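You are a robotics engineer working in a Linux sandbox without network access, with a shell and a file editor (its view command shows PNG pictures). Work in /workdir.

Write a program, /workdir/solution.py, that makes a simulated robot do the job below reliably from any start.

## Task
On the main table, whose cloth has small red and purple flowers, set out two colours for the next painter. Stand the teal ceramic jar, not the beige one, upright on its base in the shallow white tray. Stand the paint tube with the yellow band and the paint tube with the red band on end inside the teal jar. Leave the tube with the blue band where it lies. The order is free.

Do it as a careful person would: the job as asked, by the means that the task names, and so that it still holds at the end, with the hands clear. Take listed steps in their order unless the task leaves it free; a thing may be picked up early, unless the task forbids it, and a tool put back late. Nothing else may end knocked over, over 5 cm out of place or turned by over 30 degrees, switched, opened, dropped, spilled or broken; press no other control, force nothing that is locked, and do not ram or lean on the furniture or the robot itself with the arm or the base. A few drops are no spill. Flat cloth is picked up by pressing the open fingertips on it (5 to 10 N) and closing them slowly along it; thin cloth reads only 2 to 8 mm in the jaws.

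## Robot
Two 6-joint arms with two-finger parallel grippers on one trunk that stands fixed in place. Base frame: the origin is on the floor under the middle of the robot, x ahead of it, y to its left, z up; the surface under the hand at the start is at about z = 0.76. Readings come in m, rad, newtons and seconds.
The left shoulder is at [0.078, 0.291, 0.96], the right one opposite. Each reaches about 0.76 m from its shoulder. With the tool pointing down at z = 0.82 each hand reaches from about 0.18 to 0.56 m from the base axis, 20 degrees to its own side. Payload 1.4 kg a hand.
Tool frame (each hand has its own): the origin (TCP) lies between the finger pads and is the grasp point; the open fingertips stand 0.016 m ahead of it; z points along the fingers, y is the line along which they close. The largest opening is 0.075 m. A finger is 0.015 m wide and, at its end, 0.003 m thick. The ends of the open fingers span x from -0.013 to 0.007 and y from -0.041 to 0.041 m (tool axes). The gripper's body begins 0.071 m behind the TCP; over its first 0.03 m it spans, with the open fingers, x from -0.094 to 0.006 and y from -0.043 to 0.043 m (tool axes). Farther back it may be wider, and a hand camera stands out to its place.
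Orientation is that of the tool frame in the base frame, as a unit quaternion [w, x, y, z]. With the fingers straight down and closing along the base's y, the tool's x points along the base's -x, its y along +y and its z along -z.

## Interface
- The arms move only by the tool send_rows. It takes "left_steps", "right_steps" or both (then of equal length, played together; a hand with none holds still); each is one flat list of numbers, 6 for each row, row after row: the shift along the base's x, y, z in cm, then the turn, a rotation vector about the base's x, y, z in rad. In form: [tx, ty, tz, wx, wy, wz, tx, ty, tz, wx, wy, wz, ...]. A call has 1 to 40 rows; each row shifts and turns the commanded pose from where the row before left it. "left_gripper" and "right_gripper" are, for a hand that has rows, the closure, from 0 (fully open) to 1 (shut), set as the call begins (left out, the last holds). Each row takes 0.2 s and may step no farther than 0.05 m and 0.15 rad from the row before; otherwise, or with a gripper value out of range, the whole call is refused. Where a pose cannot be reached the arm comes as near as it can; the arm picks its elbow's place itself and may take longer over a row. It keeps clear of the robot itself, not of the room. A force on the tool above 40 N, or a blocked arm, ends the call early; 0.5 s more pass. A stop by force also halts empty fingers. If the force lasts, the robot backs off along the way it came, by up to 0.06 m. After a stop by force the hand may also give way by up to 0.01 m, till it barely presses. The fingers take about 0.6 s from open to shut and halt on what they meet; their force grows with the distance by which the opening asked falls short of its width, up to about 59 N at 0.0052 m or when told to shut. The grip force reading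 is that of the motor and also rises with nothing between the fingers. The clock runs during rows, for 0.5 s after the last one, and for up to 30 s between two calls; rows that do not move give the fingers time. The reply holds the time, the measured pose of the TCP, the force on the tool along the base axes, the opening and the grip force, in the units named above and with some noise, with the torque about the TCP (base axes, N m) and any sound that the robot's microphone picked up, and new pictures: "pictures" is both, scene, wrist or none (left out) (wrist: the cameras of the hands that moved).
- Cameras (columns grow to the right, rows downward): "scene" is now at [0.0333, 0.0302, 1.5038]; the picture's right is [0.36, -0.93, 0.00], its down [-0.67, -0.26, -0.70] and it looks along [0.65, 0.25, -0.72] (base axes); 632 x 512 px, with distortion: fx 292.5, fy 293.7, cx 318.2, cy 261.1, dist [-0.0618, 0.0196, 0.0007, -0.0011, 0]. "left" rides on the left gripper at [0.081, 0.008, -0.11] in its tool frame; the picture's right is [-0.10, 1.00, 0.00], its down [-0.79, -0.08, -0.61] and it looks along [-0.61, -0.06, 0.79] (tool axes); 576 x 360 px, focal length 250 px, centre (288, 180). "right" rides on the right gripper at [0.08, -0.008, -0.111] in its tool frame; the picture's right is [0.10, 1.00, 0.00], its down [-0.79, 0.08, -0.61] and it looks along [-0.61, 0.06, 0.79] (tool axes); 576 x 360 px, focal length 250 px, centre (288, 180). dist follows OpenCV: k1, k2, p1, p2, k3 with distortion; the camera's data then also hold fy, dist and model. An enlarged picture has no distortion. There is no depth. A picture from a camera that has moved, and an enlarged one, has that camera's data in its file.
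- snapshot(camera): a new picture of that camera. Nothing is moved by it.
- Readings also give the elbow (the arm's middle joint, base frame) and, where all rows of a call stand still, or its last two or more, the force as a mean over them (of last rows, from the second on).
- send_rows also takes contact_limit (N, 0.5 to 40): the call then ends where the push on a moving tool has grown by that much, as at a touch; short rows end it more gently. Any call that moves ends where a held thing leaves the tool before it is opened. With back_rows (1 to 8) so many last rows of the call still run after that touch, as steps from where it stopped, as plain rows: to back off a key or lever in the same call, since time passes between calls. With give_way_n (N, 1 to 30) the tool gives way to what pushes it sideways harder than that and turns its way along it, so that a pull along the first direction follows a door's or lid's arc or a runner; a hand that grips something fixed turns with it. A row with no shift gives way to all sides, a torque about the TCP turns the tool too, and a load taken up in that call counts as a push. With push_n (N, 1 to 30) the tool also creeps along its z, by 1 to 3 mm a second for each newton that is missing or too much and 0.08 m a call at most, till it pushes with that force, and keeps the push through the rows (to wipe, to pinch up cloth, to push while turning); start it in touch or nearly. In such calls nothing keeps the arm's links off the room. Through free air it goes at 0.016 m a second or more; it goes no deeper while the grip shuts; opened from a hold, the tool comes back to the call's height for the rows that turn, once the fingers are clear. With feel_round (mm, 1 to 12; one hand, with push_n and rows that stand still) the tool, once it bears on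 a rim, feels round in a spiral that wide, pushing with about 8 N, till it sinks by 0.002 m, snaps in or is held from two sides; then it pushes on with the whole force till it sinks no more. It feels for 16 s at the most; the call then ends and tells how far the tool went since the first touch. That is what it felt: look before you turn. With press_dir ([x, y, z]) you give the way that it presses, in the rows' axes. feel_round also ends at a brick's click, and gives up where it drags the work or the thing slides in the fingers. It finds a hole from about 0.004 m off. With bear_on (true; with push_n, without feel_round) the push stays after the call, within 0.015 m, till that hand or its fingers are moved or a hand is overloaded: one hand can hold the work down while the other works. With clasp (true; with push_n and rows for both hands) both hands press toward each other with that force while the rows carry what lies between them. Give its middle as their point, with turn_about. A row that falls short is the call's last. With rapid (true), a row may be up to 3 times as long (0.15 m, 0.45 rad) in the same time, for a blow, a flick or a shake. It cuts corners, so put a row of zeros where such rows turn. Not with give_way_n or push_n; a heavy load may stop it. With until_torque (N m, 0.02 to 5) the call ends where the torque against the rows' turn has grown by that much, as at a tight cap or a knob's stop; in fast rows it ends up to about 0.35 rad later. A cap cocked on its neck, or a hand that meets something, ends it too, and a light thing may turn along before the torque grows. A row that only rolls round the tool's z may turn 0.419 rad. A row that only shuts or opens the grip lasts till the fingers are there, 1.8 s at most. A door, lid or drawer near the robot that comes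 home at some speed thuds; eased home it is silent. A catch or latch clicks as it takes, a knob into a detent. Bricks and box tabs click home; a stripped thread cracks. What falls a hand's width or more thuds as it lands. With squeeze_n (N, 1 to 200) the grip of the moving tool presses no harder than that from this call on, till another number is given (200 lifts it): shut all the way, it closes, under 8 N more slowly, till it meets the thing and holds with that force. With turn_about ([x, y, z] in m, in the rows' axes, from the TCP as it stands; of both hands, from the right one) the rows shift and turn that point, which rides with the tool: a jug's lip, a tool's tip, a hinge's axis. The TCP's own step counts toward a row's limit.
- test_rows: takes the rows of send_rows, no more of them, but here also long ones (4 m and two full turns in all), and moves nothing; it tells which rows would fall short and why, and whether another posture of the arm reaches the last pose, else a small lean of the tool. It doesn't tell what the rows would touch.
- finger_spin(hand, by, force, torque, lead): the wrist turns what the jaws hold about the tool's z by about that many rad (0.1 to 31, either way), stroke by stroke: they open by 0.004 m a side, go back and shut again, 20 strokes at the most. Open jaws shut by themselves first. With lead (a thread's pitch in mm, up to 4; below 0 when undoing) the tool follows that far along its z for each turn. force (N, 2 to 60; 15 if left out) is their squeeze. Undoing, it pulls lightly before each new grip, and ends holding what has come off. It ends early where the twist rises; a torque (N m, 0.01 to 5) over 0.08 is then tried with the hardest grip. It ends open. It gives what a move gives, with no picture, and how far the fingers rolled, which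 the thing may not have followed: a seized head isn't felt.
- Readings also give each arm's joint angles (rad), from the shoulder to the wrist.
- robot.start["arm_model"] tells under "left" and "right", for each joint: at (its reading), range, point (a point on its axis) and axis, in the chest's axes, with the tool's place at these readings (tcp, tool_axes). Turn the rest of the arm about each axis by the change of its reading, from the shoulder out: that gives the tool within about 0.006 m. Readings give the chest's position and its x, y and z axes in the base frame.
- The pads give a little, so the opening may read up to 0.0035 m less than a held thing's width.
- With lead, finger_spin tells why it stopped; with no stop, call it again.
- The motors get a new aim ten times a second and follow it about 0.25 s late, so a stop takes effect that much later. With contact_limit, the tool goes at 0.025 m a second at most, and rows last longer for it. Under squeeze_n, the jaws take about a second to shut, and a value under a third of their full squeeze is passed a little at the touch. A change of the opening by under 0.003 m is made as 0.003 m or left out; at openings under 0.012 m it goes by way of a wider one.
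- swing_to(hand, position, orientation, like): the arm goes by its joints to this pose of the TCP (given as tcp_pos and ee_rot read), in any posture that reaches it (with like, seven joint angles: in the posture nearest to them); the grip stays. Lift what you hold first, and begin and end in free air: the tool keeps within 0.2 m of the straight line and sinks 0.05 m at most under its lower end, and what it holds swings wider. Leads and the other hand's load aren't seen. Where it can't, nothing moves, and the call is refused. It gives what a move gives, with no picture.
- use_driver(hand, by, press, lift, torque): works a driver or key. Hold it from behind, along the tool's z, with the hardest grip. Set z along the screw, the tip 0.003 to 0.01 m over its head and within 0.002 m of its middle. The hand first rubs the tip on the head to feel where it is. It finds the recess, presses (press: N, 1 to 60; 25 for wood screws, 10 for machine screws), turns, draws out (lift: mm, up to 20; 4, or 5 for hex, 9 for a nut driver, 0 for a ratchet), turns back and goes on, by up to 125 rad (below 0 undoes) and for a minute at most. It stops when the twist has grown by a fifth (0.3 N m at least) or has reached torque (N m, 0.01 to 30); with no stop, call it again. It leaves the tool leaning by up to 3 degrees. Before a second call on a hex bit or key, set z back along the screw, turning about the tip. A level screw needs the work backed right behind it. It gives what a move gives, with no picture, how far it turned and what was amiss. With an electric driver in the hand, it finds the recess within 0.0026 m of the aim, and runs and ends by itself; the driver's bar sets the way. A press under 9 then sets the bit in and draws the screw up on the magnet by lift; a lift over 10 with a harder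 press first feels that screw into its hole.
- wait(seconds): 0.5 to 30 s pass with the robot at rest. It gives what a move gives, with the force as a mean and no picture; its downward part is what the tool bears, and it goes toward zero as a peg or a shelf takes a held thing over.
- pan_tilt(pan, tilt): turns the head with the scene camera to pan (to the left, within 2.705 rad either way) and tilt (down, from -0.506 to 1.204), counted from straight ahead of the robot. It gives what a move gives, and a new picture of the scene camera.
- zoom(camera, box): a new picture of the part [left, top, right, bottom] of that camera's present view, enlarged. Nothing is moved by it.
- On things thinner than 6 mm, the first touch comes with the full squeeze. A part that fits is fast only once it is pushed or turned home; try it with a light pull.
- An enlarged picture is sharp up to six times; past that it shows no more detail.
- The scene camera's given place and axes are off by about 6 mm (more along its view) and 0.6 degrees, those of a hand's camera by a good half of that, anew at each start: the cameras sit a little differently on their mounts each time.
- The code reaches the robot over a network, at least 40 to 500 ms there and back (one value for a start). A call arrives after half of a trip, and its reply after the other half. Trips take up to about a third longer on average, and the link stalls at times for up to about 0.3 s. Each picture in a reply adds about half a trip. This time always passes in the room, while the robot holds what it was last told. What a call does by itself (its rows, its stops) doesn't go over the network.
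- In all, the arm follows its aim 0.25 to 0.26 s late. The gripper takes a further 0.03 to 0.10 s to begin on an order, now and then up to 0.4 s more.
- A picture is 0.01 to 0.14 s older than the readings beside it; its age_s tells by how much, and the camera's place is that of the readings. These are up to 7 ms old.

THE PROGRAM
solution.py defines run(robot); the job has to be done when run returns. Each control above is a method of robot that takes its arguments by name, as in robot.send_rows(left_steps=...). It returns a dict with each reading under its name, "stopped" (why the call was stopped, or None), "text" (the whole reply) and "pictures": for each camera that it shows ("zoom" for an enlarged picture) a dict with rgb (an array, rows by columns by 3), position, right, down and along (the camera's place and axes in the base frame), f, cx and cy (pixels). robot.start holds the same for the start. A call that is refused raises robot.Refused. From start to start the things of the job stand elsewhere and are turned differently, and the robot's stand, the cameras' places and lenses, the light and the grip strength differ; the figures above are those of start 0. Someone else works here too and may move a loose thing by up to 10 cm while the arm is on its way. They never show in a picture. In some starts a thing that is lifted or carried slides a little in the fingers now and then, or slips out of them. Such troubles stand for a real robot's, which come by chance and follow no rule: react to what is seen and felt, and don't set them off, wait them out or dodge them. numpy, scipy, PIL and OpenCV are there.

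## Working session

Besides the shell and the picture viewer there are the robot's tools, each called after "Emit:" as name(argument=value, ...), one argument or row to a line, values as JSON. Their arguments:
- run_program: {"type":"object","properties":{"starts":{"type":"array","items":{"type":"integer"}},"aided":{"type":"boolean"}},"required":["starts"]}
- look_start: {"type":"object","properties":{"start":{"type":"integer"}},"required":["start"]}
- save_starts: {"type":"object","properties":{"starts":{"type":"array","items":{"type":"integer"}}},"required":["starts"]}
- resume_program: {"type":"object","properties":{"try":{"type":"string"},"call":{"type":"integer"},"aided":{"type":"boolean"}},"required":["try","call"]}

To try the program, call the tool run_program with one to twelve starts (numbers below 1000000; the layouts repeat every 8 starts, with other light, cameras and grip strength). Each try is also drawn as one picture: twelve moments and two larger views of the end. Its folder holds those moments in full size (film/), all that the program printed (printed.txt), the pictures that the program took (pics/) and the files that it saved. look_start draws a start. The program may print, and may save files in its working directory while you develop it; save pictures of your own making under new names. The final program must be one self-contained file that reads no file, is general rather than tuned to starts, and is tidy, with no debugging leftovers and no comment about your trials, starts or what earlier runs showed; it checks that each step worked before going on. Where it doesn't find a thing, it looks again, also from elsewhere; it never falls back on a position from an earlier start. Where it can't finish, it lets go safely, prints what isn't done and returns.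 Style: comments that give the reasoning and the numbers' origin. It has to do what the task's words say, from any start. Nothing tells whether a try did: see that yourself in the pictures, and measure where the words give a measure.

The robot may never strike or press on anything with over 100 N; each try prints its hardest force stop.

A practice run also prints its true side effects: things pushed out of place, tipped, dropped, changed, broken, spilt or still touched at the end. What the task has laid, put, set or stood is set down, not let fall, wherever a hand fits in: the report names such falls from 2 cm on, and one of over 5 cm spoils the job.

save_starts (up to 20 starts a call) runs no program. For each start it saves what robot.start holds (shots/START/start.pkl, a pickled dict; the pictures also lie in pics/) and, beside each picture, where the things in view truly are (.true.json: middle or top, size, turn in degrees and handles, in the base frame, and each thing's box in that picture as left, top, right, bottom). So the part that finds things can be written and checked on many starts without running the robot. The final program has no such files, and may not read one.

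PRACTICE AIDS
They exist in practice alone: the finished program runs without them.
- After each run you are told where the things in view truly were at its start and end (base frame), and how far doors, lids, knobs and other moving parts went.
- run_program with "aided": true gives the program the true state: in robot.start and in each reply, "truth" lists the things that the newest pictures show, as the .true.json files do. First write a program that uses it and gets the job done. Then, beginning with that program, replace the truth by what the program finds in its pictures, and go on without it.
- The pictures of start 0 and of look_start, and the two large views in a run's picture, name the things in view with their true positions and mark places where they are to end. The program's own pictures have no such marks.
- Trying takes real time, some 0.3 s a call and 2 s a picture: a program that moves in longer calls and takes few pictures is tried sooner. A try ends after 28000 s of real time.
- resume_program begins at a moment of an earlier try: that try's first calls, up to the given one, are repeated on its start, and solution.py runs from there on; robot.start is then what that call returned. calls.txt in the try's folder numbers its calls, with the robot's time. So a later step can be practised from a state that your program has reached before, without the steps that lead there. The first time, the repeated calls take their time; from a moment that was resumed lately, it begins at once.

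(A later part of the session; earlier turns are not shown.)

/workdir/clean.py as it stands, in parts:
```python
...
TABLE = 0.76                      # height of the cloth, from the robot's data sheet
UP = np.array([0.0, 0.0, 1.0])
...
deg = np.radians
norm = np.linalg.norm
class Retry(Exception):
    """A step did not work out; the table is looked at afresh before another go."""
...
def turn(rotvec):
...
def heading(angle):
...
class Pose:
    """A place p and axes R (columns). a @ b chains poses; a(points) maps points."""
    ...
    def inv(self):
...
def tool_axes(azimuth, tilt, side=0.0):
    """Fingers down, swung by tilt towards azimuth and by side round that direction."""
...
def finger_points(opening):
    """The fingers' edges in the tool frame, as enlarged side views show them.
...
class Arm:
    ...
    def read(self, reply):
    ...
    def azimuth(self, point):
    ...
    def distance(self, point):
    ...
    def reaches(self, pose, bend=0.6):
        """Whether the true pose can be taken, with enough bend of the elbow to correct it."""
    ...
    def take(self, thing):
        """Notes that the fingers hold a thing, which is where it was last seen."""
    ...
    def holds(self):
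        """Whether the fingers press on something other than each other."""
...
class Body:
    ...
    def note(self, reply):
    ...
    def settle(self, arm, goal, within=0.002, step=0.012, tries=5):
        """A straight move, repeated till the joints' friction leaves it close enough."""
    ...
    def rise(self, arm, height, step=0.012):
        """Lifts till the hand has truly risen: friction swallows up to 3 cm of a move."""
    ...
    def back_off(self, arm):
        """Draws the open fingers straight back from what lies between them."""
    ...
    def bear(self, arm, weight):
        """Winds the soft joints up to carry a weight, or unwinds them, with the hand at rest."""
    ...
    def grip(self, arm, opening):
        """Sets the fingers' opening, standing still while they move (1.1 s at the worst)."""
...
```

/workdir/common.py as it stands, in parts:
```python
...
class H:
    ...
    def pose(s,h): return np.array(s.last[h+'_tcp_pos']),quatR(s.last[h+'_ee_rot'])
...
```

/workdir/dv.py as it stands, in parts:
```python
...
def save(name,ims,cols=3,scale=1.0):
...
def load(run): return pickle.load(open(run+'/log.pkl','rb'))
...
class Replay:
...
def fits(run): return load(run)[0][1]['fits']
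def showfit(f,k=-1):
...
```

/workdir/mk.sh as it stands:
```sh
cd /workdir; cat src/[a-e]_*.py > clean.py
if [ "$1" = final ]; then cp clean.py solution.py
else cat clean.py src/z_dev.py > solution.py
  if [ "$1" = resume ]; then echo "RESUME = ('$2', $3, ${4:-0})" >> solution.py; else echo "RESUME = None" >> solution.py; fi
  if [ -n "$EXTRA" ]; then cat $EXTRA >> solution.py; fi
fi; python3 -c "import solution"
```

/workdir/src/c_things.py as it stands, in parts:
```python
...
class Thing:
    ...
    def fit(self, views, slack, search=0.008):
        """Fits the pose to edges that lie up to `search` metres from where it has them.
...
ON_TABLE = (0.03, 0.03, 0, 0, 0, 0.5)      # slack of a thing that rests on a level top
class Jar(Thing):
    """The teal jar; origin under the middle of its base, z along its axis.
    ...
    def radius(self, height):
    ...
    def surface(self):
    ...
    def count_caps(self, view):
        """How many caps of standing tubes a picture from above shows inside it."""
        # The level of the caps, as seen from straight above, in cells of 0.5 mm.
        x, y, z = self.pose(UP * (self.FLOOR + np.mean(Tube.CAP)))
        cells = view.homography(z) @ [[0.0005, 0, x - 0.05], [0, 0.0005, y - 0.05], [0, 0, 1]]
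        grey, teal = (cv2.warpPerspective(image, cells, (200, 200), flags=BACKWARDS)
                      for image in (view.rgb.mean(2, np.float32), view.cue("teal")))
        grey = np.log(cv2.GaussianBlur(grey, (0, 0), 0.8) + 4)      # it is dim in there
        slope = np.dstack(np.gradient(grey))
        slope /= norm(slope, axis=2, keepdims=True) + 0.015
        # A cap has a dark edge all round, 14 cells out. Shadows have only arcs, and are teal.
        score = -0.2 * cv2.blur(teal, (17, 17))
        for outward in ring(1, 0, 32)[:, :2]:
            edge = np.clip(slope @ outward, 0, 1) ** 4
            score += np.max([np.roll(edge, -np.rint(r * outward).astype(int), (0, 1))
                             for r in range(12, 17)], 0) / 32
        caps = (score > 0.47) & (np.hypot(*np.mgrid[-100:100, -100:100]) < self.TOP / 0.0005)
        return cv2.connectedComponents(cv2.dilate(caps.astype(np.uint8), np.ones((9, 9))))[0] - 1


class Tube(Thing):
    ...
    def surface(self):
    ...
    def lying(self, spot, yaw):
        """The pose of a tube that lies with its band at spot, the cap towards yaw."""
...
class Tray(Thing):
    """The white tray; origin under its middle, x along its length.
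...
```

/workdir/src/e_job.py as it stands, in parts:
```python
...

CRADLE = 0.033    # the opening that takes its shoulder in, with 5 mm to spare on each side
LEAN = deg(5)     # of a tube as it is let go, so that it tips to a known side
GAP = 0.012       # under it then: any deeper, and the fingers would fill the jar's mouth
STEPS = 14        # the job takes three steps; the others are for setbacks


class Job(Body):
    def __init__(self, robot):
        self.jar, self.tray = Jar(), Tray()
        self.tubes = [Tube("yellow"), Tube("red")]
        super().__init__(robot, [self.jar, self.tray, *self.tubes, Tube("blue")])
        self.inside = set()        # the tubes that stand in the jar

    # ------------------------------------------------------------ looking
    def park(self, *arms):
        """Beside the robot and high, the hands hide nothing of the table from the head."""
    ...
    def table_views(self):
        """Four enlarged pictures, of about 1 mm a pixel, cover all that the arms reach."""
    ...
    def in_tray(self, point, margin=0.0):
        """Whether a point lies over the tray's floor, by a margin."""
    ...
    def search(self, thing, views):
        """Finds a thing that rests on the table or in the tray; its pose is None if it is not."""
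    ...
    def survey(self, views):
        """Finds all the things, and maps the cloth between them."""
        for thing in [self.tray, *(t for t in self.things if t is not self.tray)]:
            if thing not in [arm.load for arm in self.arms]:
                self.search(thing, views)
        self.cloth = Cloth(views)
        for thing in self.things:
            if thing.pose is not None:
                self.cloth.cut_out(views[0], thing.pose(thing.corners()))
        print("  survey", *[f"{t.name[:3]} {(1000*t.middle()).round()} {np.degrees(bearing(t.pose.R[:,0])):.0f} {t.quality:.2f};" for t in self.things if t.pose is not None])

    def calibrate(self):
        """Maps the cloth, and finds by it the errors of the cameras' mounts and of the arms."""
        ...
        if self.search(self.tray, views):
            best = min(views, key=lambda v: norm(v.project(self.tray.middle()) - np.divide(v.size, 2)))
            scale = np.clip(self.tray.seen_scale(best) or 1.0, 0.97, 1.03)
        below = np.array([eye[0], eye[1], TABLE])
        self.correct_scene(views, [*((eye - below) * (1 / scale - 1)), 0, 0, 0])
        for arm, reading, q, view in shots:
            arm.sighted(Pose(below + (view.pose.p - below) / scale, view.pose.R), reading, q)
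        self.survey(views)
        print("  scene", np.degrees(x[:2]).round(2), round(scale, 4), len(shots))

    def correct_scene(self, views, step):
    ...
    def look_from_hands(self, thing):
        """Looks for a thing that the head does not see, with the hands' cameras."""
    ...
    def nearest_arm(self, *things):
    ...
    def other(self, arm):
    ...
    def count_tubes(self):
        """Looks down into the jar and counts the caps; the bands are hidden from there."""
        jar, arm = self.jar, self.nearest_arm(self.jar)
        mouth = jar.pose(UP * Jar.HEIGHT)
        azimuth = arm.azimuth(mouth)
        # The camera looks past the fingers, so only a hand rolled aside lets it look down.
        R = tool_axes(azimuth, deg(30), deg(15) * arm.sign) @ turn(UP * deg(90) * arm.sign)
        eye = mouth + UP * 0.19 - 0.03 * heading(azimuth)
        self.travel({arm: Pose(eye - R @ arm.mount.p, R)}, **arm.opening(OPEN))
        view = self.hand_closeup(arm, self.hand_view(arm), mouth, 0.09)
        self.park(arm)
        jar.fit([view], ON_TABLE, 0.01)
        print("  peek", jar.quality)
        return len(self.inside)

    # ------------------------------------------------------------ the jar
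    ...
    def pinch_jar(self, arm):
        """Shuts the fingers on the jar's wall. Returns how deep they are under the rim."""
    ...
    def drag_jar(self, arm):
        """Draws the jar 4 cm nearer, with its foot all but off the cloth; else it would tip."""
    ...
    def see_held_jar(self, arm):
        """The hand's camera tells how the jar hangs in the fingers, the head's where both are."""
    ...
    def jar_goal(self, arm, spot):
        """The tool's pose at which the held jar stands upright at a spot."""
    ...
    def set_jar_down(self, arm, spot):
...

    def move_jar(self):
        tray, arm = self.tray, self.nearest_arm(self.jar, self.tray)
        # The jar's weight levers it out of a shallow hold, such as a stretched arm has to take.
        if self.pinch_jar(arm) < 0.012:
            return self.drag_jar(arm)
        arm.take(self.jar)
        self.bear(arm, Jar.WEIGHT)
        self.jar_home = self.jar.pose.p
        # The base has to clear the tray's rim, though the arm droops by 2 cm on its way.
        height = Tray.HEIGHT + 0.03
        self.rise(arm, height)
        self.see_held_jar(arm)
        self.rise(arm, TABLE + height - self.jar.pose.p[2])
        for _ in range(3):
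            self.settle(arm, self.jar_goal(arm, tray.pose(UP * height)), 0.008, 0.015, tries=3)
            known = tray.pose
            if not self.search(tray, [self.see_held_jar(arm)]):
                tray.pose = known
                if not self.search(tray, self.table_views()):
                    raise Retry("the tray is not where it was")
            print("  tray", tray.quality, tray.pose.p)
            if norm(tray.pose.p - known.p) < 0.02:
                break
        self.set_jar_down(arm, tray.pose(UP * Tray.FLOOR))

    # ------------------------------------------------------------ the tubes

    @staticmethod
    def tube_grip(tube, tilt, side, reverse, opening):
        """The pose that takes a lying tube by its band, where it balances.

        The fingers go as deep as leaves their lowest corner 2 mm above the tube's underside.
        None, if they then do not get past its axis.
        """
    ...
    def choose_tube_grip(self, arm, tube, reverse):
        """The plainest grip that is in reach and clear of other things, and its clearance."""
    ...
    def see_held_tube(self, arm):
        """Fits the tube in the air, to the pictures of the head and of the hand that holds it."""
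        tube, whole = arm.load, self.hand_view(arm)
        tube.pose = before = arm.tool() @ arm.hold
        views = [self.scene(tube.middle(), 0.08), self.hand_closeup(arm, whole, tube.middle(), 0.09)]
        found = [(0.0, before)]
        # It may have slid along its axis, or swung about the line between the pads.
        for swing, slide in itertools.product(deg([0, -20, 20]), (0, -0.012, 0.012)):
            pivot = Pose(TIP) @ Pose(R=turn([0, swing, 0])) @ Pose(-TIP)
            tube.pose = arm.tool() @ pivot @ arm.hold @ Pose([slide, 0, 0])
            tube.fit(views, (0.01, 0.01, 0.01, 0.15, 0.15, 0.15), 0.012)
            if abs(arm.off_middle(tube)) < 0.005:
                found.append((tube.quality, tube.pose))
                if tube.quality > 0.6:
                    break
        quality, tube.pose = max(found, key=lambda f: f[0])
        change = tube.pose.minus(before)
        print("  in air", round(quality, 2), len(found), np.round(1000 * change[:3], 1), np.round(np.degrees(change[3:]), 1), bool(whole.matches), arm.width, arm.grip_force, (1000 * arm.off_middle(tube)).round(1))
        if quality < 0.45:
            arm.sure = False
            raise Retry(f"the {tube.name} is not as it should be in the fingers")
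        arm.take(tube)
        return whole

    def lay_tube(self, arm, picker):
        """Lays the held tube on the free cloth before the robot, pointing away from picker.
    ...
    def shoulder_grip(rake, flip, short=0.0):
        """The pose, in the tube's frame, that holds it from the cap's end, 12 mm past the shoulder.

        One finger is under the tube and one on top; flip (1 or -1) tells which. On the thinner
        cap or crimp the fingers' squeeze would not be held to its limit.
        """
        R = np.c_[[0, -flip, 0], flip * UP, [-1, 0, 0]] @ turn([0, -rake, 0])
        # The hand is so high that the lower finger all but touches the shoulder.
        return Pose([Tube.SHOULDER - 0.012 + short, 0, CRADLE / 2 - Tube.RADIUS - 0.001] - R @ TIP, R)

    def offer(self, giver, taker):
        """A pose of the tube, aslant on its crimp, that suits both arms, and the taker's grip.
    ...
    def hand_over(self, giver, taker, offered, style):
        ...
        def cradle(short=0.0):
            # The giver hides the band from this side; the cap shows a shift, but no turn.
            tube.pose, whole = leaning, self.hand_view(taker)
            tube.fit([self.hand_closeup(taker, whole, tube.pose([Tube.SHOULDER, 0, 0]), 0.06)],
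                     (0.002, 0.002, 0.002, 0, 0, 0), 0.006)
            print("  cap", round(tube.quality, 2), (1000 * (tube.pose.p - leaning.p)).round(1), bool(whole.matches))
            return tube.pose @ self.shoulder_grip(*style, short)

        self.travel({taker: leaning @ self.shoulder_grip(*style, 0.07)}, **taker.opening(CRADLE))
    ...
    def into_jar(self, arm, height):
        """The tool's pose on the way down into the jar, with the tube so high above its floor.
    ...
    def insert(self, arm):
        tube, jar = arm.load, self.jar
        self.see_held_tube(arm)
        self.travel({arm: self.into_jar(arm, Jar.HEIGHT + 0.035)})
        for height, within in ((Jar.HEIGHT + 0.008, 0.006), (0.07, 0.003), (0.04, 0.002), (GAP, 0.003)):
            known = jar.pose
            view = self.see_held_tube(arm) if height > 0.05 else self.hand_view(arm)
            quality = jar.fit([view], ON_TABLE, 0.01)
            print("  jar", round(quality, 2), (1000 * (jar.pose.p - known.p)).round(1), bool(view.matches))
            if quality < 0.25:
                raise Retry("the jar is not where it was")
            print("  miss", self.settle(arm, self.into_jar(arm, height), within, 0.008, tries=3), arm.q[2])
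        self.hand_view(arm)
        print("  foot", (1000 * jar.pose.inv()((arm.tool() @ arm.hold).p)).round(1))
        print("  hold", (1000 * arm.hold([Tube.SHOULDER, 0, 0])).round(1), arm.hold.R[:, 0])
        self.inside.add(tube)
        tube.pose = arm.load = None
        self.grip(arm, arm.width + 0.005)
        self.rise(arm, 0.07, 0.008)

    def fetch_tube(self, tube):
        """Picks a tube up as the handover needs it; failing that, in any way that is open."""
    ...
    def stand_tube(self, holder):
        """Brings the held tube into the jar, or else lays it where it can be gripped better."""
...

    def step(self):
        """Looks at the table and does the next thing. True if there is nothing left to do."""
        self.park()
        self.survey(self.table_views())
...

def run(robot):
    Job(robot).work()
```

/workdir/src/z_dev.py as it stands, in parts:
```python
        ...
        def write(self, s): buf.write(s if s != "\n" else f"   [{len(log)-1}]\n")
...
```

```bash
cd /workdir; python3 - <<'E'
p='src/c_things.py'; s=open(p).read()
s=s.replace("score > 0.47","score > 0.5"); open(p,'w').write(s)
p='src/e_job.py'; s=open(p).read()
def sub(a,b):
    global s
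    assert s.count(a)==1,(s.count(a),a)
    s=s.replace(a,b)
sub('''CRADLE = 0.033    # the opening that takes its shoulder in, with 5 mm to spare on each side
LEAN = deg(5)     # of a tube as it is let go, so that it tips to a known side
GAP = 0.012       # under it then: any deeper, and the fingers would fill the jar's mouth
STEPS = 14        # the job takes three steps; the others are for setbacks
''','''CARRY = 0.055     # height of the carried jar: over the tray's rim, though the arm droops by 2 cm
CRADLE = 0.033    # the opening that takes a tube's shoulder in, with 5 mm to spare on each side
LEAN = deg(5)     # of a tube as it is let go, so that it tips to a known side
GAP = 0.012       # under it then: any deeper, and the fingers would fill the jar's mouth
STEPS = 24        # the job takes five steps; the others are for setbacks ...
PATIENCE = 5      # ... of which no more than this many may be alike
''')
sub('''        self.inside = set()        # the tubes that stand in the jar
''','''        self.calibrated = False
        self.jar_home = None       # where the jar stood when it was lifted
        self.inside = []           # the tubes that stand in the jar
''')
sub('''            if thing not in [arm.load for arm in self.arms]:
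                self.search(thing, views)
''','''            self.search(thing, views)
''')
sub('''        print("  scene", np.degrees(x[:2]).round(2), round(scale, 4), len(shots))
''','''        self.calibrated = True
        print("  scene", np.degrees(x[:2]).round(2), round(scale, 4), len(shots))
''')
sub('''        jar.fit([view], ON_TABLE, 0.01)
        print("  peek", jar.quality)
        return len(self.inside)
''','''        jar.fit([view], ON_TABLE, 0.01)
        print("  peek", jar.quality, jar.count_caps(view))
        return jar.count_caps(view)
''')
a=s.index("    def move_jar(self):"); b=s.index("    # ------------------------------------------------------------ the tubes")
s=s[:a]+'''    def carry_jar(self, arm, spot):
        """Brings the held jar to above a spot."""
        self.see_held_jar(arm)
        self.rise(arm, TABLE + CARRY - self.jar.pose.p[2])
        self.settle(arm, self.jar_goal(arm, [*spot[:2], TABLE + CARRY]), 0.008, 0.015, tries=3)

    def put_jar_back(self, arm):
        self.carry_jar(arm, self.jar_home)
        self.set_jar_down(arm, self.jar_home)

    def jar_to_tray(self, arm):
        """Sets the held jar down in the middle of the tray, once that is seen to lie under it."""
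        tray = self.tray
        for _ in range(3):
            known = tray.pose
            self.carry_jar(arm, known.p)
            if not self.search(tray, [self.see_held_jar(arm)]):
                tray.pose = known
                if not self.search(tray, self.table_views()):
                    break
            print("  tray", tray.quality, tray.pose.p)
            if norm(tray.pose.p - known.p) < 0.02:
                return self.set_jar_down(arm, tray.pose(UP * Tray.FLOOR))
        self.put_jar_back(arm)
        raise Retry("the tray is not where it was")

    def move_jar(self):
        arm = self.nearest_arm(self.jar, self.tray)
        # The jar's weight levers it out of a shallow hold, such as a stretched arm has to take.
        if self.pinch_jar(arm) < 0.012:
            return self.drag_jar(arm)
        arm.take(self.jar)
        self.jar_home = self.jar.pose.p
        self.bear(arm, Jar.WEIGHT)
        self.rise(arm, CARRY)
        self.jar_to_tray(arm)

'''+s[b:]
sub('''        if quality < 0.45:
            arm.sure = False
''','''        if quality < 0.45 or arm.grip_force < 2.5:
            arm.sure = False
''')
sub('''        One finger is under the tube and one on top; flip (1 or -1) tells which. On the thinner
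        cap or crimp the fingers' squeeze would not be held to its limit.
''','''        One finger is under the tube and one on top; flip (1 or -1) tells which.
''')
sub('''            return tube.pose @ self.shoulder_grip(*style, short)
''','''            if tube.quality < 0.4:
                raise Retry(f"the {tube.name} has shifted in the fingers")
            return tube.pose @ self.shoulder_grip(*style, short)
''')
sub('''            if quality < 0.25:
                raise Retry("the jar is not where it was")
''','''            if quality < 0.25:
                jar.pose = known
                raise Retry("the jar is not where it was")
''')
sub('''        self.inside.add(tube)
''','''        self.inside.append(tube)
''')
a=s.index("    def step(self):"); b=s.index("def run(robot):")
s=s[:a]+'''    def holder(self):
        return next((arm for arm in self.arms if arm.load), None)

    def jar_placed(self):
        return self.jar.pose is not None and self.in_tray(self.jar.pose.p, Jar.FOOT)

    def take_stock(self):
        """Notes which tubes are in the jar: those not on the table, if it shows as many caps."""
        gone = [tube for tube in self.tubes if tube.pose is None]
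        caps = self.count_tubes() if gone else 0
        if caps < len(gone):       # one may have fallen where the head does not see it
            gone = [tube for tube in gone if not self.look_from_hands(tube)]
        self.inside = sorted(gone, key=lambda tube: tube not in self.inside)[:caps]

    def step(self):
        """Looks at the table and does the next thing. True if there is nothing left to do."""
        if not self.calibrated:
            return self.calibrate()
        holder = self.holder()
        if holder and holder.load is self.jar:
            return self.jar_to_tray(holder)
        self.park()
        self.survey(self.table_views())
        for thing in (self.tray, self.jar):
            if thing.pose is None and not self.look_from_hands(thing):
                raise Retry(f"the {thing.name} is not to be seen")
        if holder and holder.load.pose is None:
            return self.stand_tube(holder)
        if holder:                 # what it seemed to hold lies on the table
            holder.load = None
        if not self.jar_placed():
            return self.move_jar()
        self.take_stock()
        for tube in self.tubes:
            if tube.pose is not None:
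                return self.stand_tube(self.fetch_tube(tube))
        if len(self.inside) < len(self.tubes):
            raise Retry("a tube is seen neither on the table nor in the jar")
        return True

    def recover(self):
        """After a setback: notes what has slipped, and brings the hands out into free air."""
        self.note(self.robot.wait(seconds=1.0))
        for arm in self.arms:
            print("  recover", arm.side, arm.load and arm.load.name, arm.width, arm.grip_force, arm.tool().p)
            if arm.load and not arm.holds():
                arm.load.pose = arm.load = None
            # A tube that has slid to a slacker hold is laid down: tightening may crush it.
            arm.sure = arm.sure and arm.grip_force > 3
            if not arm.load and arm.width < 0.03:
                self.grip(arm, min(arm.width + 0.02, 0.03))
        for arm in sorted(self.arms, key=lambda arm: arm.load is not None):
            tool = arm.tool().p
            if arm.load is self.jar:
                continue
            if not arm.load and norm(tool - self.other(arm).tool().p) < 0.12:
                self.back_off(arm)
                self.park(arm)
            elif arm.load and self.jar.pose and norm((tool - self.jar.pose.p)[:2]) < Jar.TOP:
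                for height in (0.07, Jar.HEIGHT + 0.008, Jar.HEIGHT + 0.035):
                    if (arm.tool() @ arm.hold).p[2] < TABLE + height:
                        self.settle(arm, self.into_jar(arm, height), 0.008, tries=3)
            elif tool[2] < TABLE + Jar.HEIGHT + 0.04:
                self.rise(arm, 0.07)

    def let_go(self):
        """Sets down whatever is held and takes the hands away."""
        holder = self.holder()
        if holder and holder.load is self.jar:
            self.put_jar_back(holder)
        elif holder:
            self.lay_tube(holder, holder)
        self.park()
        return True

    def persist(self, action, rounds):
        """Repeats an action, recovering from its setbacks, till it tells that it is through."""
        setbacks, shaken = [], True
        for _ in range(rounds):
            try:
                if shaken and self.calibrated:
                    self.recover()
                shaken = False
                if action():
                    return True
            # The last two come from a picture that defeats a fit.
            except (Retry, self.robot.Refused, ValueError, cv2.error) as trouble:
                print("Setback:", trouble)
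                setbacks.append(str(trouble))
                shaken = True
                if setbacks.count(str(trouble)) == PATIENCE:
                    break
        return False

    def work(self):
        if self.persist(self.step, STEPS):
            print("Done: the teal jar stands in the tray, with both tubes in it.")
            return
        self.persist(self.let_go, PATIENCE)
        undone = [] if self.jar_placed() else ["the teal jar is not in the tray"]
        undone += [f"the {t.name} is not in the jar" for t in self.tubes if t not in self.inside]
        print("Not done:", "; ".join(undone) or "the last check of the jar")


'''+s[b:]
open(p,'w').write(s)
E
bash mk.sh; cat > t46.py <<'E'
from dv import *
import io,contextlib
L=load('runs/070_start14')
with contextlib.redirect_stdout(io.StringIO()):
    J=Job(Replay(L))
    try:
        o=Job.insert
        def ins(self,arm):
            self.see_held_tube(arm); raise KeyError
        Job.insert=ins
        J.calibrate()
    except KeyError: pass
taker,giver=J.arms
tube=J.tubes[0]
for x,y in [(0.58,0.16),(0.63,0.16),(0.65,0.1),(0.68,0.16),(0.68,0.21),(0.66,0.08),(0.58,0.06),(0.58,0.31),(0.48,0.16),(0.5,0.27)]:
    J.jar.pose=Pose([x,y,TABLE+0.003]); taker.load=None
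    tube.pose=tube.lying(np.array([0.518,-0.05,0]),np.pi)
    with contextlib.redirect_stdout(io.StringIO()):
        gap,style=J.choose_tube_grip(giver,tube,False)
        giver.load=tube; giver.hold=J.tube_grip(tube,*style).inv()@tube.pose
        of=J.offer(giver,taker)
    giver.load=None
    if not of: print(x,y,'no offer'); continue
    taker.load=tube; taker.hold=J.shoulder_grip(*of[1]).inv(); taker.width=0.022
    res=[]
    for h in (Jar.HEIGHT+0.035,Jar.HEIGHT+0.008,0.07,0.04,GAP):
        try:
            P=J.into_jar(taker,h); T=P@taker.hold
            pts=J.jar.pose.inv()(P(np.vstack([finger_points(0.027),taker.hold(tube.surface())]))); pts=pts[pts[:,2]<Jar.HEIGHT+0.002]
            ex=(norm(pts[:,:2],axis=1)-J.jar.radius(pts[:,2])+Jar.WALL).max() if len(pts) else -1
            res.append((round(np.degrees(np.arccos(T.R[2,0]))),round(ex*1000)))
        except Retry: res.append(None)
    mouth=J.jar.pose(UP*Jar.HEIGHT); az=taker.azimuth(mouth); R = tool_axes(az, deg(30), deg(15)) @ turn(UP * deg(90)); eye = mouth + UP * 0.19 - 0.03 * heading(az)
    print(x,y,'D',round(taker.distance(J.jar.pose.p),3),'rake',round(np.degrees(of[1][0])),res,'peek',taker.reaches(Pose(eye - R @ taker.mount.p, R),0.5))
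E
python3 t46.py
```

```text
0.58 0.16 D 0.539 rake 25 [(11, -1000), (8, -1000), (5, -8), (5, -6), (5, -4)] peek True
0.63 0.16 D 0.587 rake 31 [(13, -1000), (11, -1000), (6, -4), (6, -3), (5, 2)] peek False
0.65 0.1 D 0.623 rake 39 [(13, -1000), (11, -1000), (8, 0), (6, 1), (5, 6)] peek False
0.68 0.16 D 0.636 rake 41 [(13, -1000), (11, -1000), (8, 2), (6, 3), (6, 15)] peek False
0.68 0.21 D 0.627 rake 39 [(13, -1000), (11, -1000), (8, -1), (6, 1), (5, 6)] peek False
0.66 0.08 D 0.639 rake 43 [(13, -1000), (11, -1000), (8, 3), (6, 4), (5, 13)] peek False
0.58 0.06 D 0.573 rake 27 [(15, -1000), (11, -1000), (8, -7), (6, -5), (5, -2)] peek False
0.58 0.31 D 0.52 rake 25 [(8, -1000), (6, -1000), (5, -9), (5, -7), (5, -4)] peek True
0.48 0.16 D 0.443 rake 25 [(5, -1000), (5, -1000), (5, -8), (5, -7), (5, -4)] peek True
0.5 0.27 D 0.441 rake 25 [(5, -1000), (5, -1000), (5, -8), (5, -6), (5, -3)] peek True
```

Emit:
run_program(
  starts=[17,18,19,20,21,22],
)

```text
start 17: the program ran to its end; ended at 442 s after 285 calls; force stops 0; side effects: none; picture: runs/077_start17/film.png
truly, at the start (base frame, m): brush jar middle [0.78, 0.21, 0.825], turned 90.0 degrees; white paint tray top [0.58, 0.21, 0.763], turned 90.0 degrees; lemon yellow paint tube middle [0.518, 0.0, 0.771], turned -174.0 degrees; brush jar top [0.78, 0.21, 0.764], turned 90.0 degrees; cadmium red paint tube middle [0.518, -0.05, 0.771], turned 178.0 degrees; ultramarine paint tube middle [0.518, -0.1, 0.771], turned 170.0 degrees; paint tray middle [0.58, 0.21, 0.772], turned 90.0 degrees; drawing pencil middle [0.52, -0.29, 0.764], turned 110.0 degrees
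truly, at the end (base frame, m): brush jar middle [0.587, 0.211, 0.829], turned 82.0 degrees; white paint tray top [0.58, 0.21, 0.763], turned 90.0 degrees; lemon yellow paint tube middle [0.593, 0.222, 0.813], turned 83.0 degrees; cadmium red paint tube middle [0.59, 0.206, 0.818], turned 82.0 degrees; paper sign middle [0.54, -0.59, 0.76], its own corners [[0.658, -0.451, 0.76], [0.448, -0.433, 0.76], [0.422, -0.729, 0.76], [0.632, -0.747, 0.76]], 100% lying open; drawing pencil middle [0.52, -0.29, 0.764], turned 110.0 degrees
Done: the teal jar stands in the tray, with both tubes in it.   [285]

start 18: the program ran to its end; ended at 561 s after 364 calls; force stops 0; side effects: none; picture: runs/077_start18/film.png
truly, at the start (base frame, m): brush jar middle [0.78, 0.16, 0.825], turned 90.0 degrees; white paint tray top [0.58, 0.16, 0.763], turned 90.0 degrees; lemon yellow paint tube middle [0.518, -0.05, 0.771], turned -174.0 degrees; brush jar top [0.78, 0.16, 0.764], turned 90.0 degrees; cadmium red paint tube middle [0.518, -0.1, 0.771], turned 178.0 degrees; ultramarine paint tube middle [0.518, -0.149, 0.771], turned 170.0 degrees; paint tray middle [0.58, 0.16, 0.772], turned 90.0 degrees; drawing pencil middle [0.52, -0.34, 0.764], turned 110.0 degrees; silk flower sprig middle [0.72, -0.05, 0.78], turned 100.0 degrees
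truly, at the end (base frame, m): brush jar middle [0.585, 0.157, 0.829], turned 113.0 degrees; lemon yellow paint tube middle [0.598, 0.164, 0.814], turned 64.0 degrees; cadmium red paint tube middle [0.587, 0.151, 0.818], turned 70.0 degrees; drawing pencil middle [0.52, -0.34, 0.764], turned 110.0 degrees; paper sign middle [0.54, -0.64, 0.76], its own corners [[0.658, -0.501, 0.76], [0.449, -0.483, 0.76], [0.423, -0.779, 0.76], [0.632, -0.797, 0.76]], 100% lying open
Setback: the yellow tube is not as it should be in the fingers   [142]
Done: the teal jar stands in the tray, with both tubes in it.   [364]

start 19: the program ran to its end; ended at 355 s after 242 calls; force stops 0; side effects: none; picture: runs/077_start19/film.png
truly, at the start (base frame, m): brush jar middle [0.78, 0.16, 0.825], turned 90.0 degrees; white paint tray top [0.58, 0.16, 0.763], turned 90.0 degrees; lemon yellow paint tube middle [0.518, -0.05, 0.771], turned -174.0 degrees; cadmium red paint tube middle [0.518, -0.1, 0.771], turned 178.0 degrees; ultramarine paint tube middle [0.518, -0.15, 0.771], turned 170.0 degrees; drawing pencil middle [0.52, -0.34, 0.764], turned 110.0 degrees; paint tray middle [0.58, 0.16, 0.772], turned 90.0 degrees
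truly, at the end (base frame, m): brush jar middle [0.586, 0.161, 0.829], turned 83.0 degrees; lemon yellow paint tube middle [0.589, 0.172, 0.813], turned 94.0 degrees; cadmium red paint tube middle [0.586, 0.156, 0.817], turned 85.0 degrees; drawing pencil middle [0.52, -0.34, 0.764], turned 110.0 degrees; paper sign middle [0.54, -0.64, 0.76], its own corners [[0.658, -0.501, 0.76], [0.448, -0.483, 0.76], [0.422, -0.779, 0.76], [0.632, -0.797, 0.76]], 100% lying open
Done: the teal jar stands in the tray, with both tubes in it.   [242]

start 20: the program ran to its end; ended at 919 s after 512 calls; force stops 0; side effects: none; picture: runs/077_start20/film.png
truly, at the start (base frame, m): brush jar middle [0.78, 0.16, 0.825], turned 90.0 degrees; white paint tray top [0.58, 0.16, 0.763], turned 90.0 degrees; lemon yellow paint tube middle [0.518, -0.05, 0.771], turned -174.0 degrees; brush jar top [0.78, 0.16, 0.764], turned 90.0 degrees; cadmium red paint tube middle [0.518, -0.1, 0.771], turned 178.0 degrees; ultramarine paint tube middle [0.518, -0.149, 0.771], turned 170.0 degrees; paint tray middle [0.58, 0.16, 0.772], turned 90.0 degrees; drawing pencil middle [0.52, -0.34, 0.764], turned 110.0 degrees; silk flower sprig middle [0.72, -0.05, 0.78], turned 100.0 degrees
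truly, at the end (base frame, m): brush jar middle [0.59, 0.159, 0.829], turned 94.0 degrees; white paint tray top [0.58, 0.16, 0.763], turned 90.0 degrees; lemon yellow paint tube middle [0.597, 0.163, 0.818], turned 87.0 degrees; cadmium red paint tube middle [0.592, 0.153, 0.818], turned 77.0 degrees; drawing pencil middle [0.52, -0.34, 0.764], turned 110.0 degrees; paper sign middle [0.54, -0.64, 0.76], its own corners [[0.658, -0.501, 0.76], [0.449, -0.483, 0.76], [0.423, -0.779, 0.76], [0.632, -0.797, 0.76]], 100% lying open
move ended early (stopped in row 10 (right hand): the held thing left the tool; the commanded pose is now the measured one)   [124]
Setback: the hand does not get to its place   [168]
Setback: the hand does not get to its place   [210]
Setback: the hand does not get to its place   [254]
Setback: a move ended early (stopped in row 11 (left hand): the held thing left the tool; the commanded pose is now the measured one)   [341]
Setback: a move ended early (stopped in row 14 (right hand): the held thing left the tool; the commanded pose is now the measured one)   [399]
Setback: the red tube has shifted in the fingers   [429]
Done: the teal jar stands in the tray, with both tubes in it.   [512]

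start 21: the program ran to its end; ended at 387 s after 239 calls; force stops 0; side effects: none; picture: runs/077_start21/film.png
truly, at the start (base frame, m): brush jar middle [0.78, 0.21, 0.825], turned 90.0 degrees; white paint tray top [0.58, 0.21, 0.763], turned 90.0 degrees; lemon yellow paint tube middle [0.518, 0.0, 0.771], turned -174.0 degrees; brush jar top [0.78, 0.21, 0.764], turned 90.0 degrees; cadmium red paint tube middle [0.518, -0.05, 0.771], turned 178.0 degrees; ultramarine paint tube middle [0.518, -0.099, 0.771], turned 170.0 degrees; paint tray middle [0.58, 0.21, 0.772], turned 90.0 degrees; drawing pencil middle [0.52, -0.29, 0.764], turned 110.0 degrees
truly, at the end (base frame, m): brush jar middle [0.585, 0.211, 0.829], turned 86.0 degrees; white paint tray top [0.58, 0.21, 0.763], turned 90.0 degrees; lemon yellow paint tube middle [0.585, 0.221, 0.812], turned 96.0 degrees; brush jar top [0.585, 0.211, 0.768], turned 86.0 degrees; cadmium red paint tube middle [0.589, 0.207, 0.818], turned 70.0 degrees; paper sign middle [0.54, -0.59, 0.76], its own corners [[0.658, -0.451, 0.76], [0.449, -0.433, 0.76], [0.423, -0.729, 0.76], [0.632, -0.747, 0.76]], 100% lying open; drawing pencil middle [0.52, -0.29, 0.764], turned 110.0 degrees
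Done: the teal jar stands in the tray, with both tubes in it.   [239]

start 22: the program ran to its end; ended at 405 s after 255 calls; force stops 0; side effects: none; picture: runs/077_start22/film.png
truly, at the start (base frame, m): brush jar middle [0.78, 0.16, 0.825], turned 90.0 degrees; white paint tray top [0.58, 0.16, 0.763], turned 90.0 degrees; lemon yellow paint tube middle [0.518, -0.05, 0.771], turned -174.0 degrees; brush jar top [0.78, 0.16, 0.764], turned 90.0 degrees; cadmium red paint tube middle [0.518, -0.1, 0.771], turned 178.0 degrees; ultramarine paint tube middle [0.518, -0.149, 0.771], turned 170.0 degrees; paint tray middle [0.58, 0.16, 0.772], turned 90.0 degrees; drawing pencil middle [0.52, -0.34, 0.764], turned 110.0 degrees; silk flower sprig middle [0.72, -0.05, 0.78], turned 100.0 degrees
truly, at the end (base frame, m): brush jar middle [0.584, 0.159, 0.829], turned 82.0 degrees; lemon yellow paint tube middle [0.586, 0.169, 0.812], turned 87.0 degrees; cadmium red paint tube middle [0.583, 0.153, 0.817], turned 87.0 degrees; drawing pencil middle [0.52, -0.34, 0.764], turned 110.0 degrees; paper sign middle [0.54, -0.64, 0.76], its own corners [[0.658, -0.501, 0.76], [0.449, -0.483, 0.76], [0.423, -0.779, 0.76], [0.632, -0.797, 0.76]], 100% lying open
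Done: the teal jar stands in the tray, with both tubes in it.   [255]
```

```bash
cd /workdir; grep -v "route" runs/077_start20/out.txt | sed -n '/\[10[0-9]\]/,$p' | cut -c1-170 | sed 's/; the commanded.*one)*//' | awk '{n=$NF; gsub(/[][]/,"",n); if (n+0<=260) print}'
```

```text
  survey tea [585. 158. 828.] -7 0.66; whi [573. 159. 772.] 90 0.79; yel [506. -49. 769.] -175 0.97; red [506. -98. 769.] 178 0.99; blu [ 505. -147.  769.] 170 0.96;   [1
  style right [16.  0.] (False, 0.044)   [102]
  tube seen 1.0 [0.1 0.3 0. ] True   [105]
  tube seen 0.92 [0.2 0.  0. ] True   [111]
  off [ 0.1 -0.  27.1]   [111]
  tube seen 0.86 [ 0.3 -0.  -0. ] True   [117]
  off [ 0.3  0.3 -0.3]   [117]
  pinch 0.0282 0.6   [120]
  pinch 0.0274 6.3   [123]
  stopped stopped in row 10 (right hand): the held thing left the tool   [124]
Setback: a move ended early (stopped in row 10 (right hand): the held thing left the tool   [124]
  recover left None 0.0299 0.0 [0.2518 0.4719 0.9989]   [125]
  recover right yellow tube 0.0261 0.1 [ 0.4957 -0.054   0.8293]   [126]
  survey tea [585. 158. 828.] -20 0.68; whi [573. 159. 772.] 90 0.81; yel [502. -27. 769.] -161 0.94; red [506. -98. 769.] 178 0.99; blu [ 505. -147.  769.] 170 0.96;   [
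  style right [16.  0.] (False, 0.044)   [133]
  tube seen 0.88 [ 0.4 -0.6  0. ] True   [136]
  tube seen 0.83 [-0.5 -0.1  0. ] True   [140]
  off [-0.2 -0.8 23.9]   [140]
  tube seen 0.66 [2.4 0.6 0. ] True   [144]
  off [-2.4  0.1 -1.1]   [144]
  tube seen 0.72 [-2.7 -0.8  0. ] True   [149]
  off [2.9 1.8 0.9]   [149]
  tube seen 0.63 [2.6 0.7 0. ] True   [156]
  off [-4.6 -2.1  0.8]   [156]
  tube seen 0.72 [-2.5 -0.7  0. ] True   [161]
  off [2.  1.1 1.7]   [161]
  tube seen 0.63 [2.7 0.8 0. ] True   [168]
Setback: the hand does not get to its place   [168]
  recover left None 0.0299 0.2 [0.2518 0.472  0.9989]   [169]
  recover right None 0.0442 0.1 [ 0.4985 -0.0295  0.7752]   [170]
  survey tea [585. 158. 828.] 2 0.65; whi [574. 159. 772.] 90 0.80; yel [502. -27. 769.] -161 0.94; red [506. -98. 769.] 178 0.99; blu [ 505. -147.  769.] 170 0.96;   [17
  style right [16.  0.] (False, 0.044)   [176]
  tube seen 0.87 [ 0.4 -0.7  0. ] True   [179]
  tube seen 0.87 [-0.3 -0.1  0. ] True   [182]
  off [ 1.3  0.3 27.6]   [182]
  tube seen 0.68 [2.1 0.6 0. ] True   [186]
  off [-2.7 -0.   0.8]   [186]
  tube seen 0.75 [-2.6 -0.7  0. ] True   [191]
  off [2.6 2.1 0.4]   [191]
  tube seen 0.65 [ 2.7  0.7 -0. ] True   [198]
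  off [-3.5 -1.1 -0.9]   [198]
  tube seen 0.74 [-2.6 -0.7  0. ] True   [203]
  off [3.7 2.5 1.1]   [203]
  tube seen 0.57 [ 2.6  0.7 -0. ] True   [210]
Setback: the hand does not get to its place   [210]
  recover left None 0.0299 0.0 [0.2517 0.472  0.9989]   [211]
  recover right None 0.0442 0.2 [ 0.4939 -0.0334  0.7758]   [212]
  survey tea [585. 158. 828.] 18 0.64; whi [573. 159. 772.] 90 0.79; yel [502. -27. 769.] -161 0.94; red [506. -98. 769.] 178 0.99; blu [ 505. -147.  769.] 170 0.96;   [2
  style right [16.  0.] (False, 0.044)   [218]
  tube seen 0.87 [ 0.3 -0.7  0. ] True   [221]
  tube seen 0.87 [-0.3 -0.1  0. ] True   [225]
  off [ 2.2  0.1 26. ]   [225]
  tube seen 0.7 [ 2.1  0.5 -0. ] True   [230]
  off [-1.9 -1.4 -0.1]   [230]
  tube seen 0.75 [-2.7 -0.6  0. ] True   [233]
  off [ 3.4  1.3 -0.3]   [233]
  tube seen 0.57 [ 2.7  0.7 -0. ] True   [240]
  off [-7.  -3.3 -3.6]   [240]
  tube seen 0.73 [-2.5 -0.7  0. ] True   [247]
  off [3.6 2.4 3.8]   [247]
  tube seen 0.57 [2.5 0.8 0. ] True   [254]
Setback: the hand does not get to its place   [254]
  recover left None 0.0299 0.1 [0.2517 0.472  0.9989]   [255]
  recover right None 0.0442 0.0 [ 0.4969 -0.0302  0.7757]   [256]
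  survey tea [585. 158. 828.] 32 0.65; whi [573. 159. 772.] 90 0.80; yel [502. -27. 769.] -161 0.95; red [506. -98. 769.] 178 0.99; blu [ 505. -147.  769.] 170 0.96;   [2
```

```bash
cd /workdir; grep -v "route" runs/077_start18/out.txt | cut -c1-170 | sed 's/; the commanded.*one)*//' | awk '{n=$NF; gsub(/[][]/,"",n); if (n+0>=110 && n+0<=200) print}'
```

```text
  style right [12.  0.] (False, 0.044)   [112]
  tube seen 0.97 [0.  0.3 0. ] True   [115]
  tube seen 0.96 [0.3 0.  0. ] True   [119]
  off [-0.6  1.3 24.9]   [119]
  tube seen 0.79 [ 0.1  0.1 -0. ] True   [124]
  off [-0.9  0.5  0.4]   [124]
  pinch 0.029 0.1   [127]
  pinch 0.0271 1.6   [130]
  pinch 0.0269 2.7   [133]
  pinch 0.0267 4.4   [136]
  hands 1 0.032999155704650875   [138]
  offer [25. 28.] 1 0.0 0.42 -0.04   [138]
  in air 0.0 10 [0. 0. 0.] [0. 0. 0.] True 0.0258 0.1 -0.0   [142]
Setback: the yellow tube is not as it should be in the fingers   [142]
  recover left None 0.0299 0.1 [0.26   0.4638 1.0094]   [143]
  recover right yellow tube 0.0258 0.1 [ 0.3911 -0.013   0.8306]   [144]
  style right [12.  0.] (False, 0.044)   [151]
  tube seen 0.99 [0.1 0.3 0. ] True   [154]
  tube seen 0.95 [0.2 0.  0. ] True   [161]
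  off [-2.3 -0.6 20.8]   [161]
  tube seen 0.71 [0.2 0.4 0. ] True   [168]
  off [-1.2 -0.5 -3.6]   [168]
  tube seen 0.75 [-0.  -0.2  0. ] True   [172]
  off [-0.1  0.1  0.4]   [172]
  pinch 0.0288 0.2   [175]
  pinch 0.0274 3.2   [178]
  pinch 0.0274 4.3   [181]
  hands 1 0.03063332391043239   [182]
  offer [25. 28.] 1 0.0 0.42 -0.04   [182]
  in air 0.83 2 [-0.1  0.5 -0.7] [ 0.3  0.6 -0.3] True 0.0274 5.0 0.6   [186]
  in air 0.8 2 [-0.1  0.1  0.3] [ 0.7 -0.7 -0.4] True 0.0274 4.8 0.6   [192]
  foot [-1.6 -0.6  0.1]   [192]
  cap 0.58 [-0.9 -4.  -3.6] True   [195]
  cap 0.64 [-0.9 -2.9 -2.7] True   [200]
  off [-25.9  22.4  19.4]   [200]
```

```bash
cd /workdir; cat > t47.py <<'E'
from dv import *
import sys
F=fits('runs/'+sys.argv[1]); calls=[int(a) for a in sys.argv[2:]]
ims=[]
for c in calls:
    fs=[f for f in F if f['call']==c]
    if not fs: print('none',c); continue
    f=max(fs,key=lambda f:f['q']); print(c,f['by'],f['q']); ims.append(showfit(f))
save('m.png',ims,3,1.0 if len(ims)<7 else 0.9)
E
python3 t47.py 077_start20 136 140 144 149 156 161; grep -v "route" runs/077_start20/out.txt | cut -c1-170 | sed 's/; the commanded.*one)*//' | awk '{n=$NF; gsub(/[][]/,"",n); if (n+0>260 && n+0<470) print}' | grep -v "off \|hands\|offer"
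```

```text
136 aim 0.8840579710144928
140 aim 0.8309859154929577
144 aim 0.6585365853658537
149 aim 0.7183098591549296
156 aim 0.6341463414634146
161 aim 0.7183098591549296
  style right [16.  0.] (False, 0.044)   [262]
  tube seen 0.81 [ 0.5 -0.6  0. ] True   [265]
  tube seen 0.82 [-0.5 -0.3 -0. ] True   [268]
  tube seen 0.65 [ 2.3  0.7 -0. ] True   [272]
  tube seen 0.73 [-2.7 -0.8  0. ] True   [276]
  tube seen 0.66 [2.6 0.8 0. ] True   [282]
  tube seen 0.72 [-2.6 -0.8  0. ] True   [286]
  tube seen 0.63 [2.6 0.8 0. ] True   [289]
  pinch 0.0282 0.1   [292]
  stopped stopped in row 3 (right hand): the held thing left the tool   [295]
  pinch 0.0272 6.2   [295]
  in air 0.8 2 [-2.1  1.7 -1.8] [ 4.1  1.9 -0.6] True 0.0272 5.9 -0.5   [301]
  in air 0.8 2 [-0.1 -0.4 -0.2] [-0.  -0.1 -0.4] True 0.0272 6.0 -0.5   [307]
  foot [-0.3  0.7  1.8]   [307]
  in air 0.8 2 [-0.   0.1  0. ] [ 0.1 -0.1 -0. ] True 0.0272 5.9 -0.5   [311]
  foot [0.1 0.3 1.1]   [311]
  cap 0.7 [-0.5 -0.1 -1.5] True   [314]
  cap 0.73 [-0.9  0.  -1.7] True   [318]
  cap 0.6 [-1.  -2.  -1.2] True   [323]
  pinch 0.024 1.0   [327]
  pinch 0.023 0.2   [330]
  pinch 0.0224 6.3   [333]
  in air 0.85 2 [ 2.   0.9 -4. ] [1.  0.9 0.4] True 0.0224 6.8 -1.4   [339]
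  stopped stopped in row 11 (left hand): the held thing left the tool   [341]
Setback: a move ended early (stopped in row 11 (left hand): the held thing left the tool   [341]
  recover left yellow tube 0.0224 6.3 [0.5687 0.1579 1.02  ]   [342]
  recover right None 0.0462 0.1 [ 0.2517 -0.4694  0.9996]   [342]
  survey tea [585. 158. 828.] 44 0.68; whi [573. 159. 772.] 90 0.80; red [506. -98. 769.] 178 0.99; blu [ 506. -147.  769.] 170 0.96;   [347]
  in air 0.77 2 [ 2.2 -0.3 -5.2] [-0.6 -2.6 -6.9] False 0.0224 6.4 -1.8   [350]
  in air 0.72 2 [-3.6  2.8  3.3] [0.9 3.3 6.5] True 0.0222 6.5 -1.8   [354]
  jar 0.78 [-0.1 -0.5  0. ] True   [354]
  miss 0.0008990060593493802 0.806   [355]
  in air 0.71 2 [-0.5  0.3 -0. ] [ 0.3  0.3 -0.2] True 0.0222 6.1 -1.8   [358]
  jar 0.58 [-0.   0.9  0. ] True   [358]
  miss 0.0022480861963877644 0.843   [359]
  jar 0.64 [-0.3 -0.5  0. ] True   [360]
  miss 0.0074006170782577015 0.958   [363]
  jar 0.61 [-0.1 -0.1  0. ] True   [364]
  miss 0.0007937072994046922 1.042   [365]
  foot [ -2.3 -13.3  16.3]   [366]
  hold [-2.2 -1.7  8.3] [-0.4612  0.0092 -0.8872]   [366]
  survey tea [585. 158. 828.] 9 0.68; whi [573. 159. 772.] 90 0.82; red [506. -98. 769.] 178 0.99; blu [ 505. -147.  769.] 170 0.96;   [373]
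  peek 0.39436619718309857 1   [377]
  style right [12.  0.] (False, 0.044)   [377]
  tube seen 1.0 [0.4 0.1 0. ] True   [380]
  tube seen 0.91 [-0.  -0.2  0. ] True   [385]
  tube seen 0.84 [ 0.3 -0.   0. ] True   [390]
  pinch 0.0282 0.3   [393]
  pinch 0.0275 6.4   [396]
  stopped stopped in row 14 (right hand): the held thing left the tool   [399]
Setback: a move ended early (stopped in row 14 (right hand): the held thing left the tool   [399]
  recover left None 0.0747 0.1 [0.2511 0.4704 1.0004]   [400]
  recover right red tube 0.027 3.9 [ 0.3978 -0.0173  0.8254]   [400]
  survey tea [585. 158. 828.] 24 0.62; whi [573. 159. 772.] 90 0.80; blu [ 505. -147.  769.] 170 0.96;   [406]
  in air 0.83 2 [ 2.  -1.6 -0.2] [-2.7 -1.7  0. ] True 0.027 3.4 0.5   [411]
  in air 0.79 2 [1.5 0.3 2.4] [-2.5 -1.2  1.4] True 0.027 4.2 1.0   [417]
  foot [0.2 2.2 0.5]   [417]
  cap 0.68 [ 0.  -6.3 -3.6] True   [420]
  cap 0.68 [-0.6 -4.9 -2.8] True   [425]
  cap 0.39 [-2.5 -2.5 -4.8] True   [429]
Setback: the red tube has shifted in the fingers   [429]
  recover left None 0.033 0.0 [0.3668 0.0137 0.802 ]   [430]
  recover right red tube 0.027 4.3 [ 0.3821 -0.0074  0.7962]   [430]
  survey tea [585. 158. 828.] 39 0.65; whi [573. 159. 772.] 90 0.80; blu [ 505. -147.  769.] 170 0.96;   [438]
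  in air 0.81 2 [ 0.9 -1.7  3.2] [-2.5 -3.8 -0.8] True 0.027 3.9 0.8   [442]
  in air 0.81 2 [-0.3 -0.5  1. ] [-0.  -0.8 -0.7] True 0.027 4.0 0.6   [448]
  foot [-0.7  3.1  0.7]   [448]
  cap 0.68 [ 0.1 -5.4 -3.6] True   [451]
  cap 0.67 [-0.3 -3.7 -2.5] True   [455]
  cap 0.73 [-0.7 -2.7 -2.2] True   [462]
  cap 0.73 [-0.7 -2.7 -2.2] True   [465]
  pinch 0.0242 0.4   [469]
```

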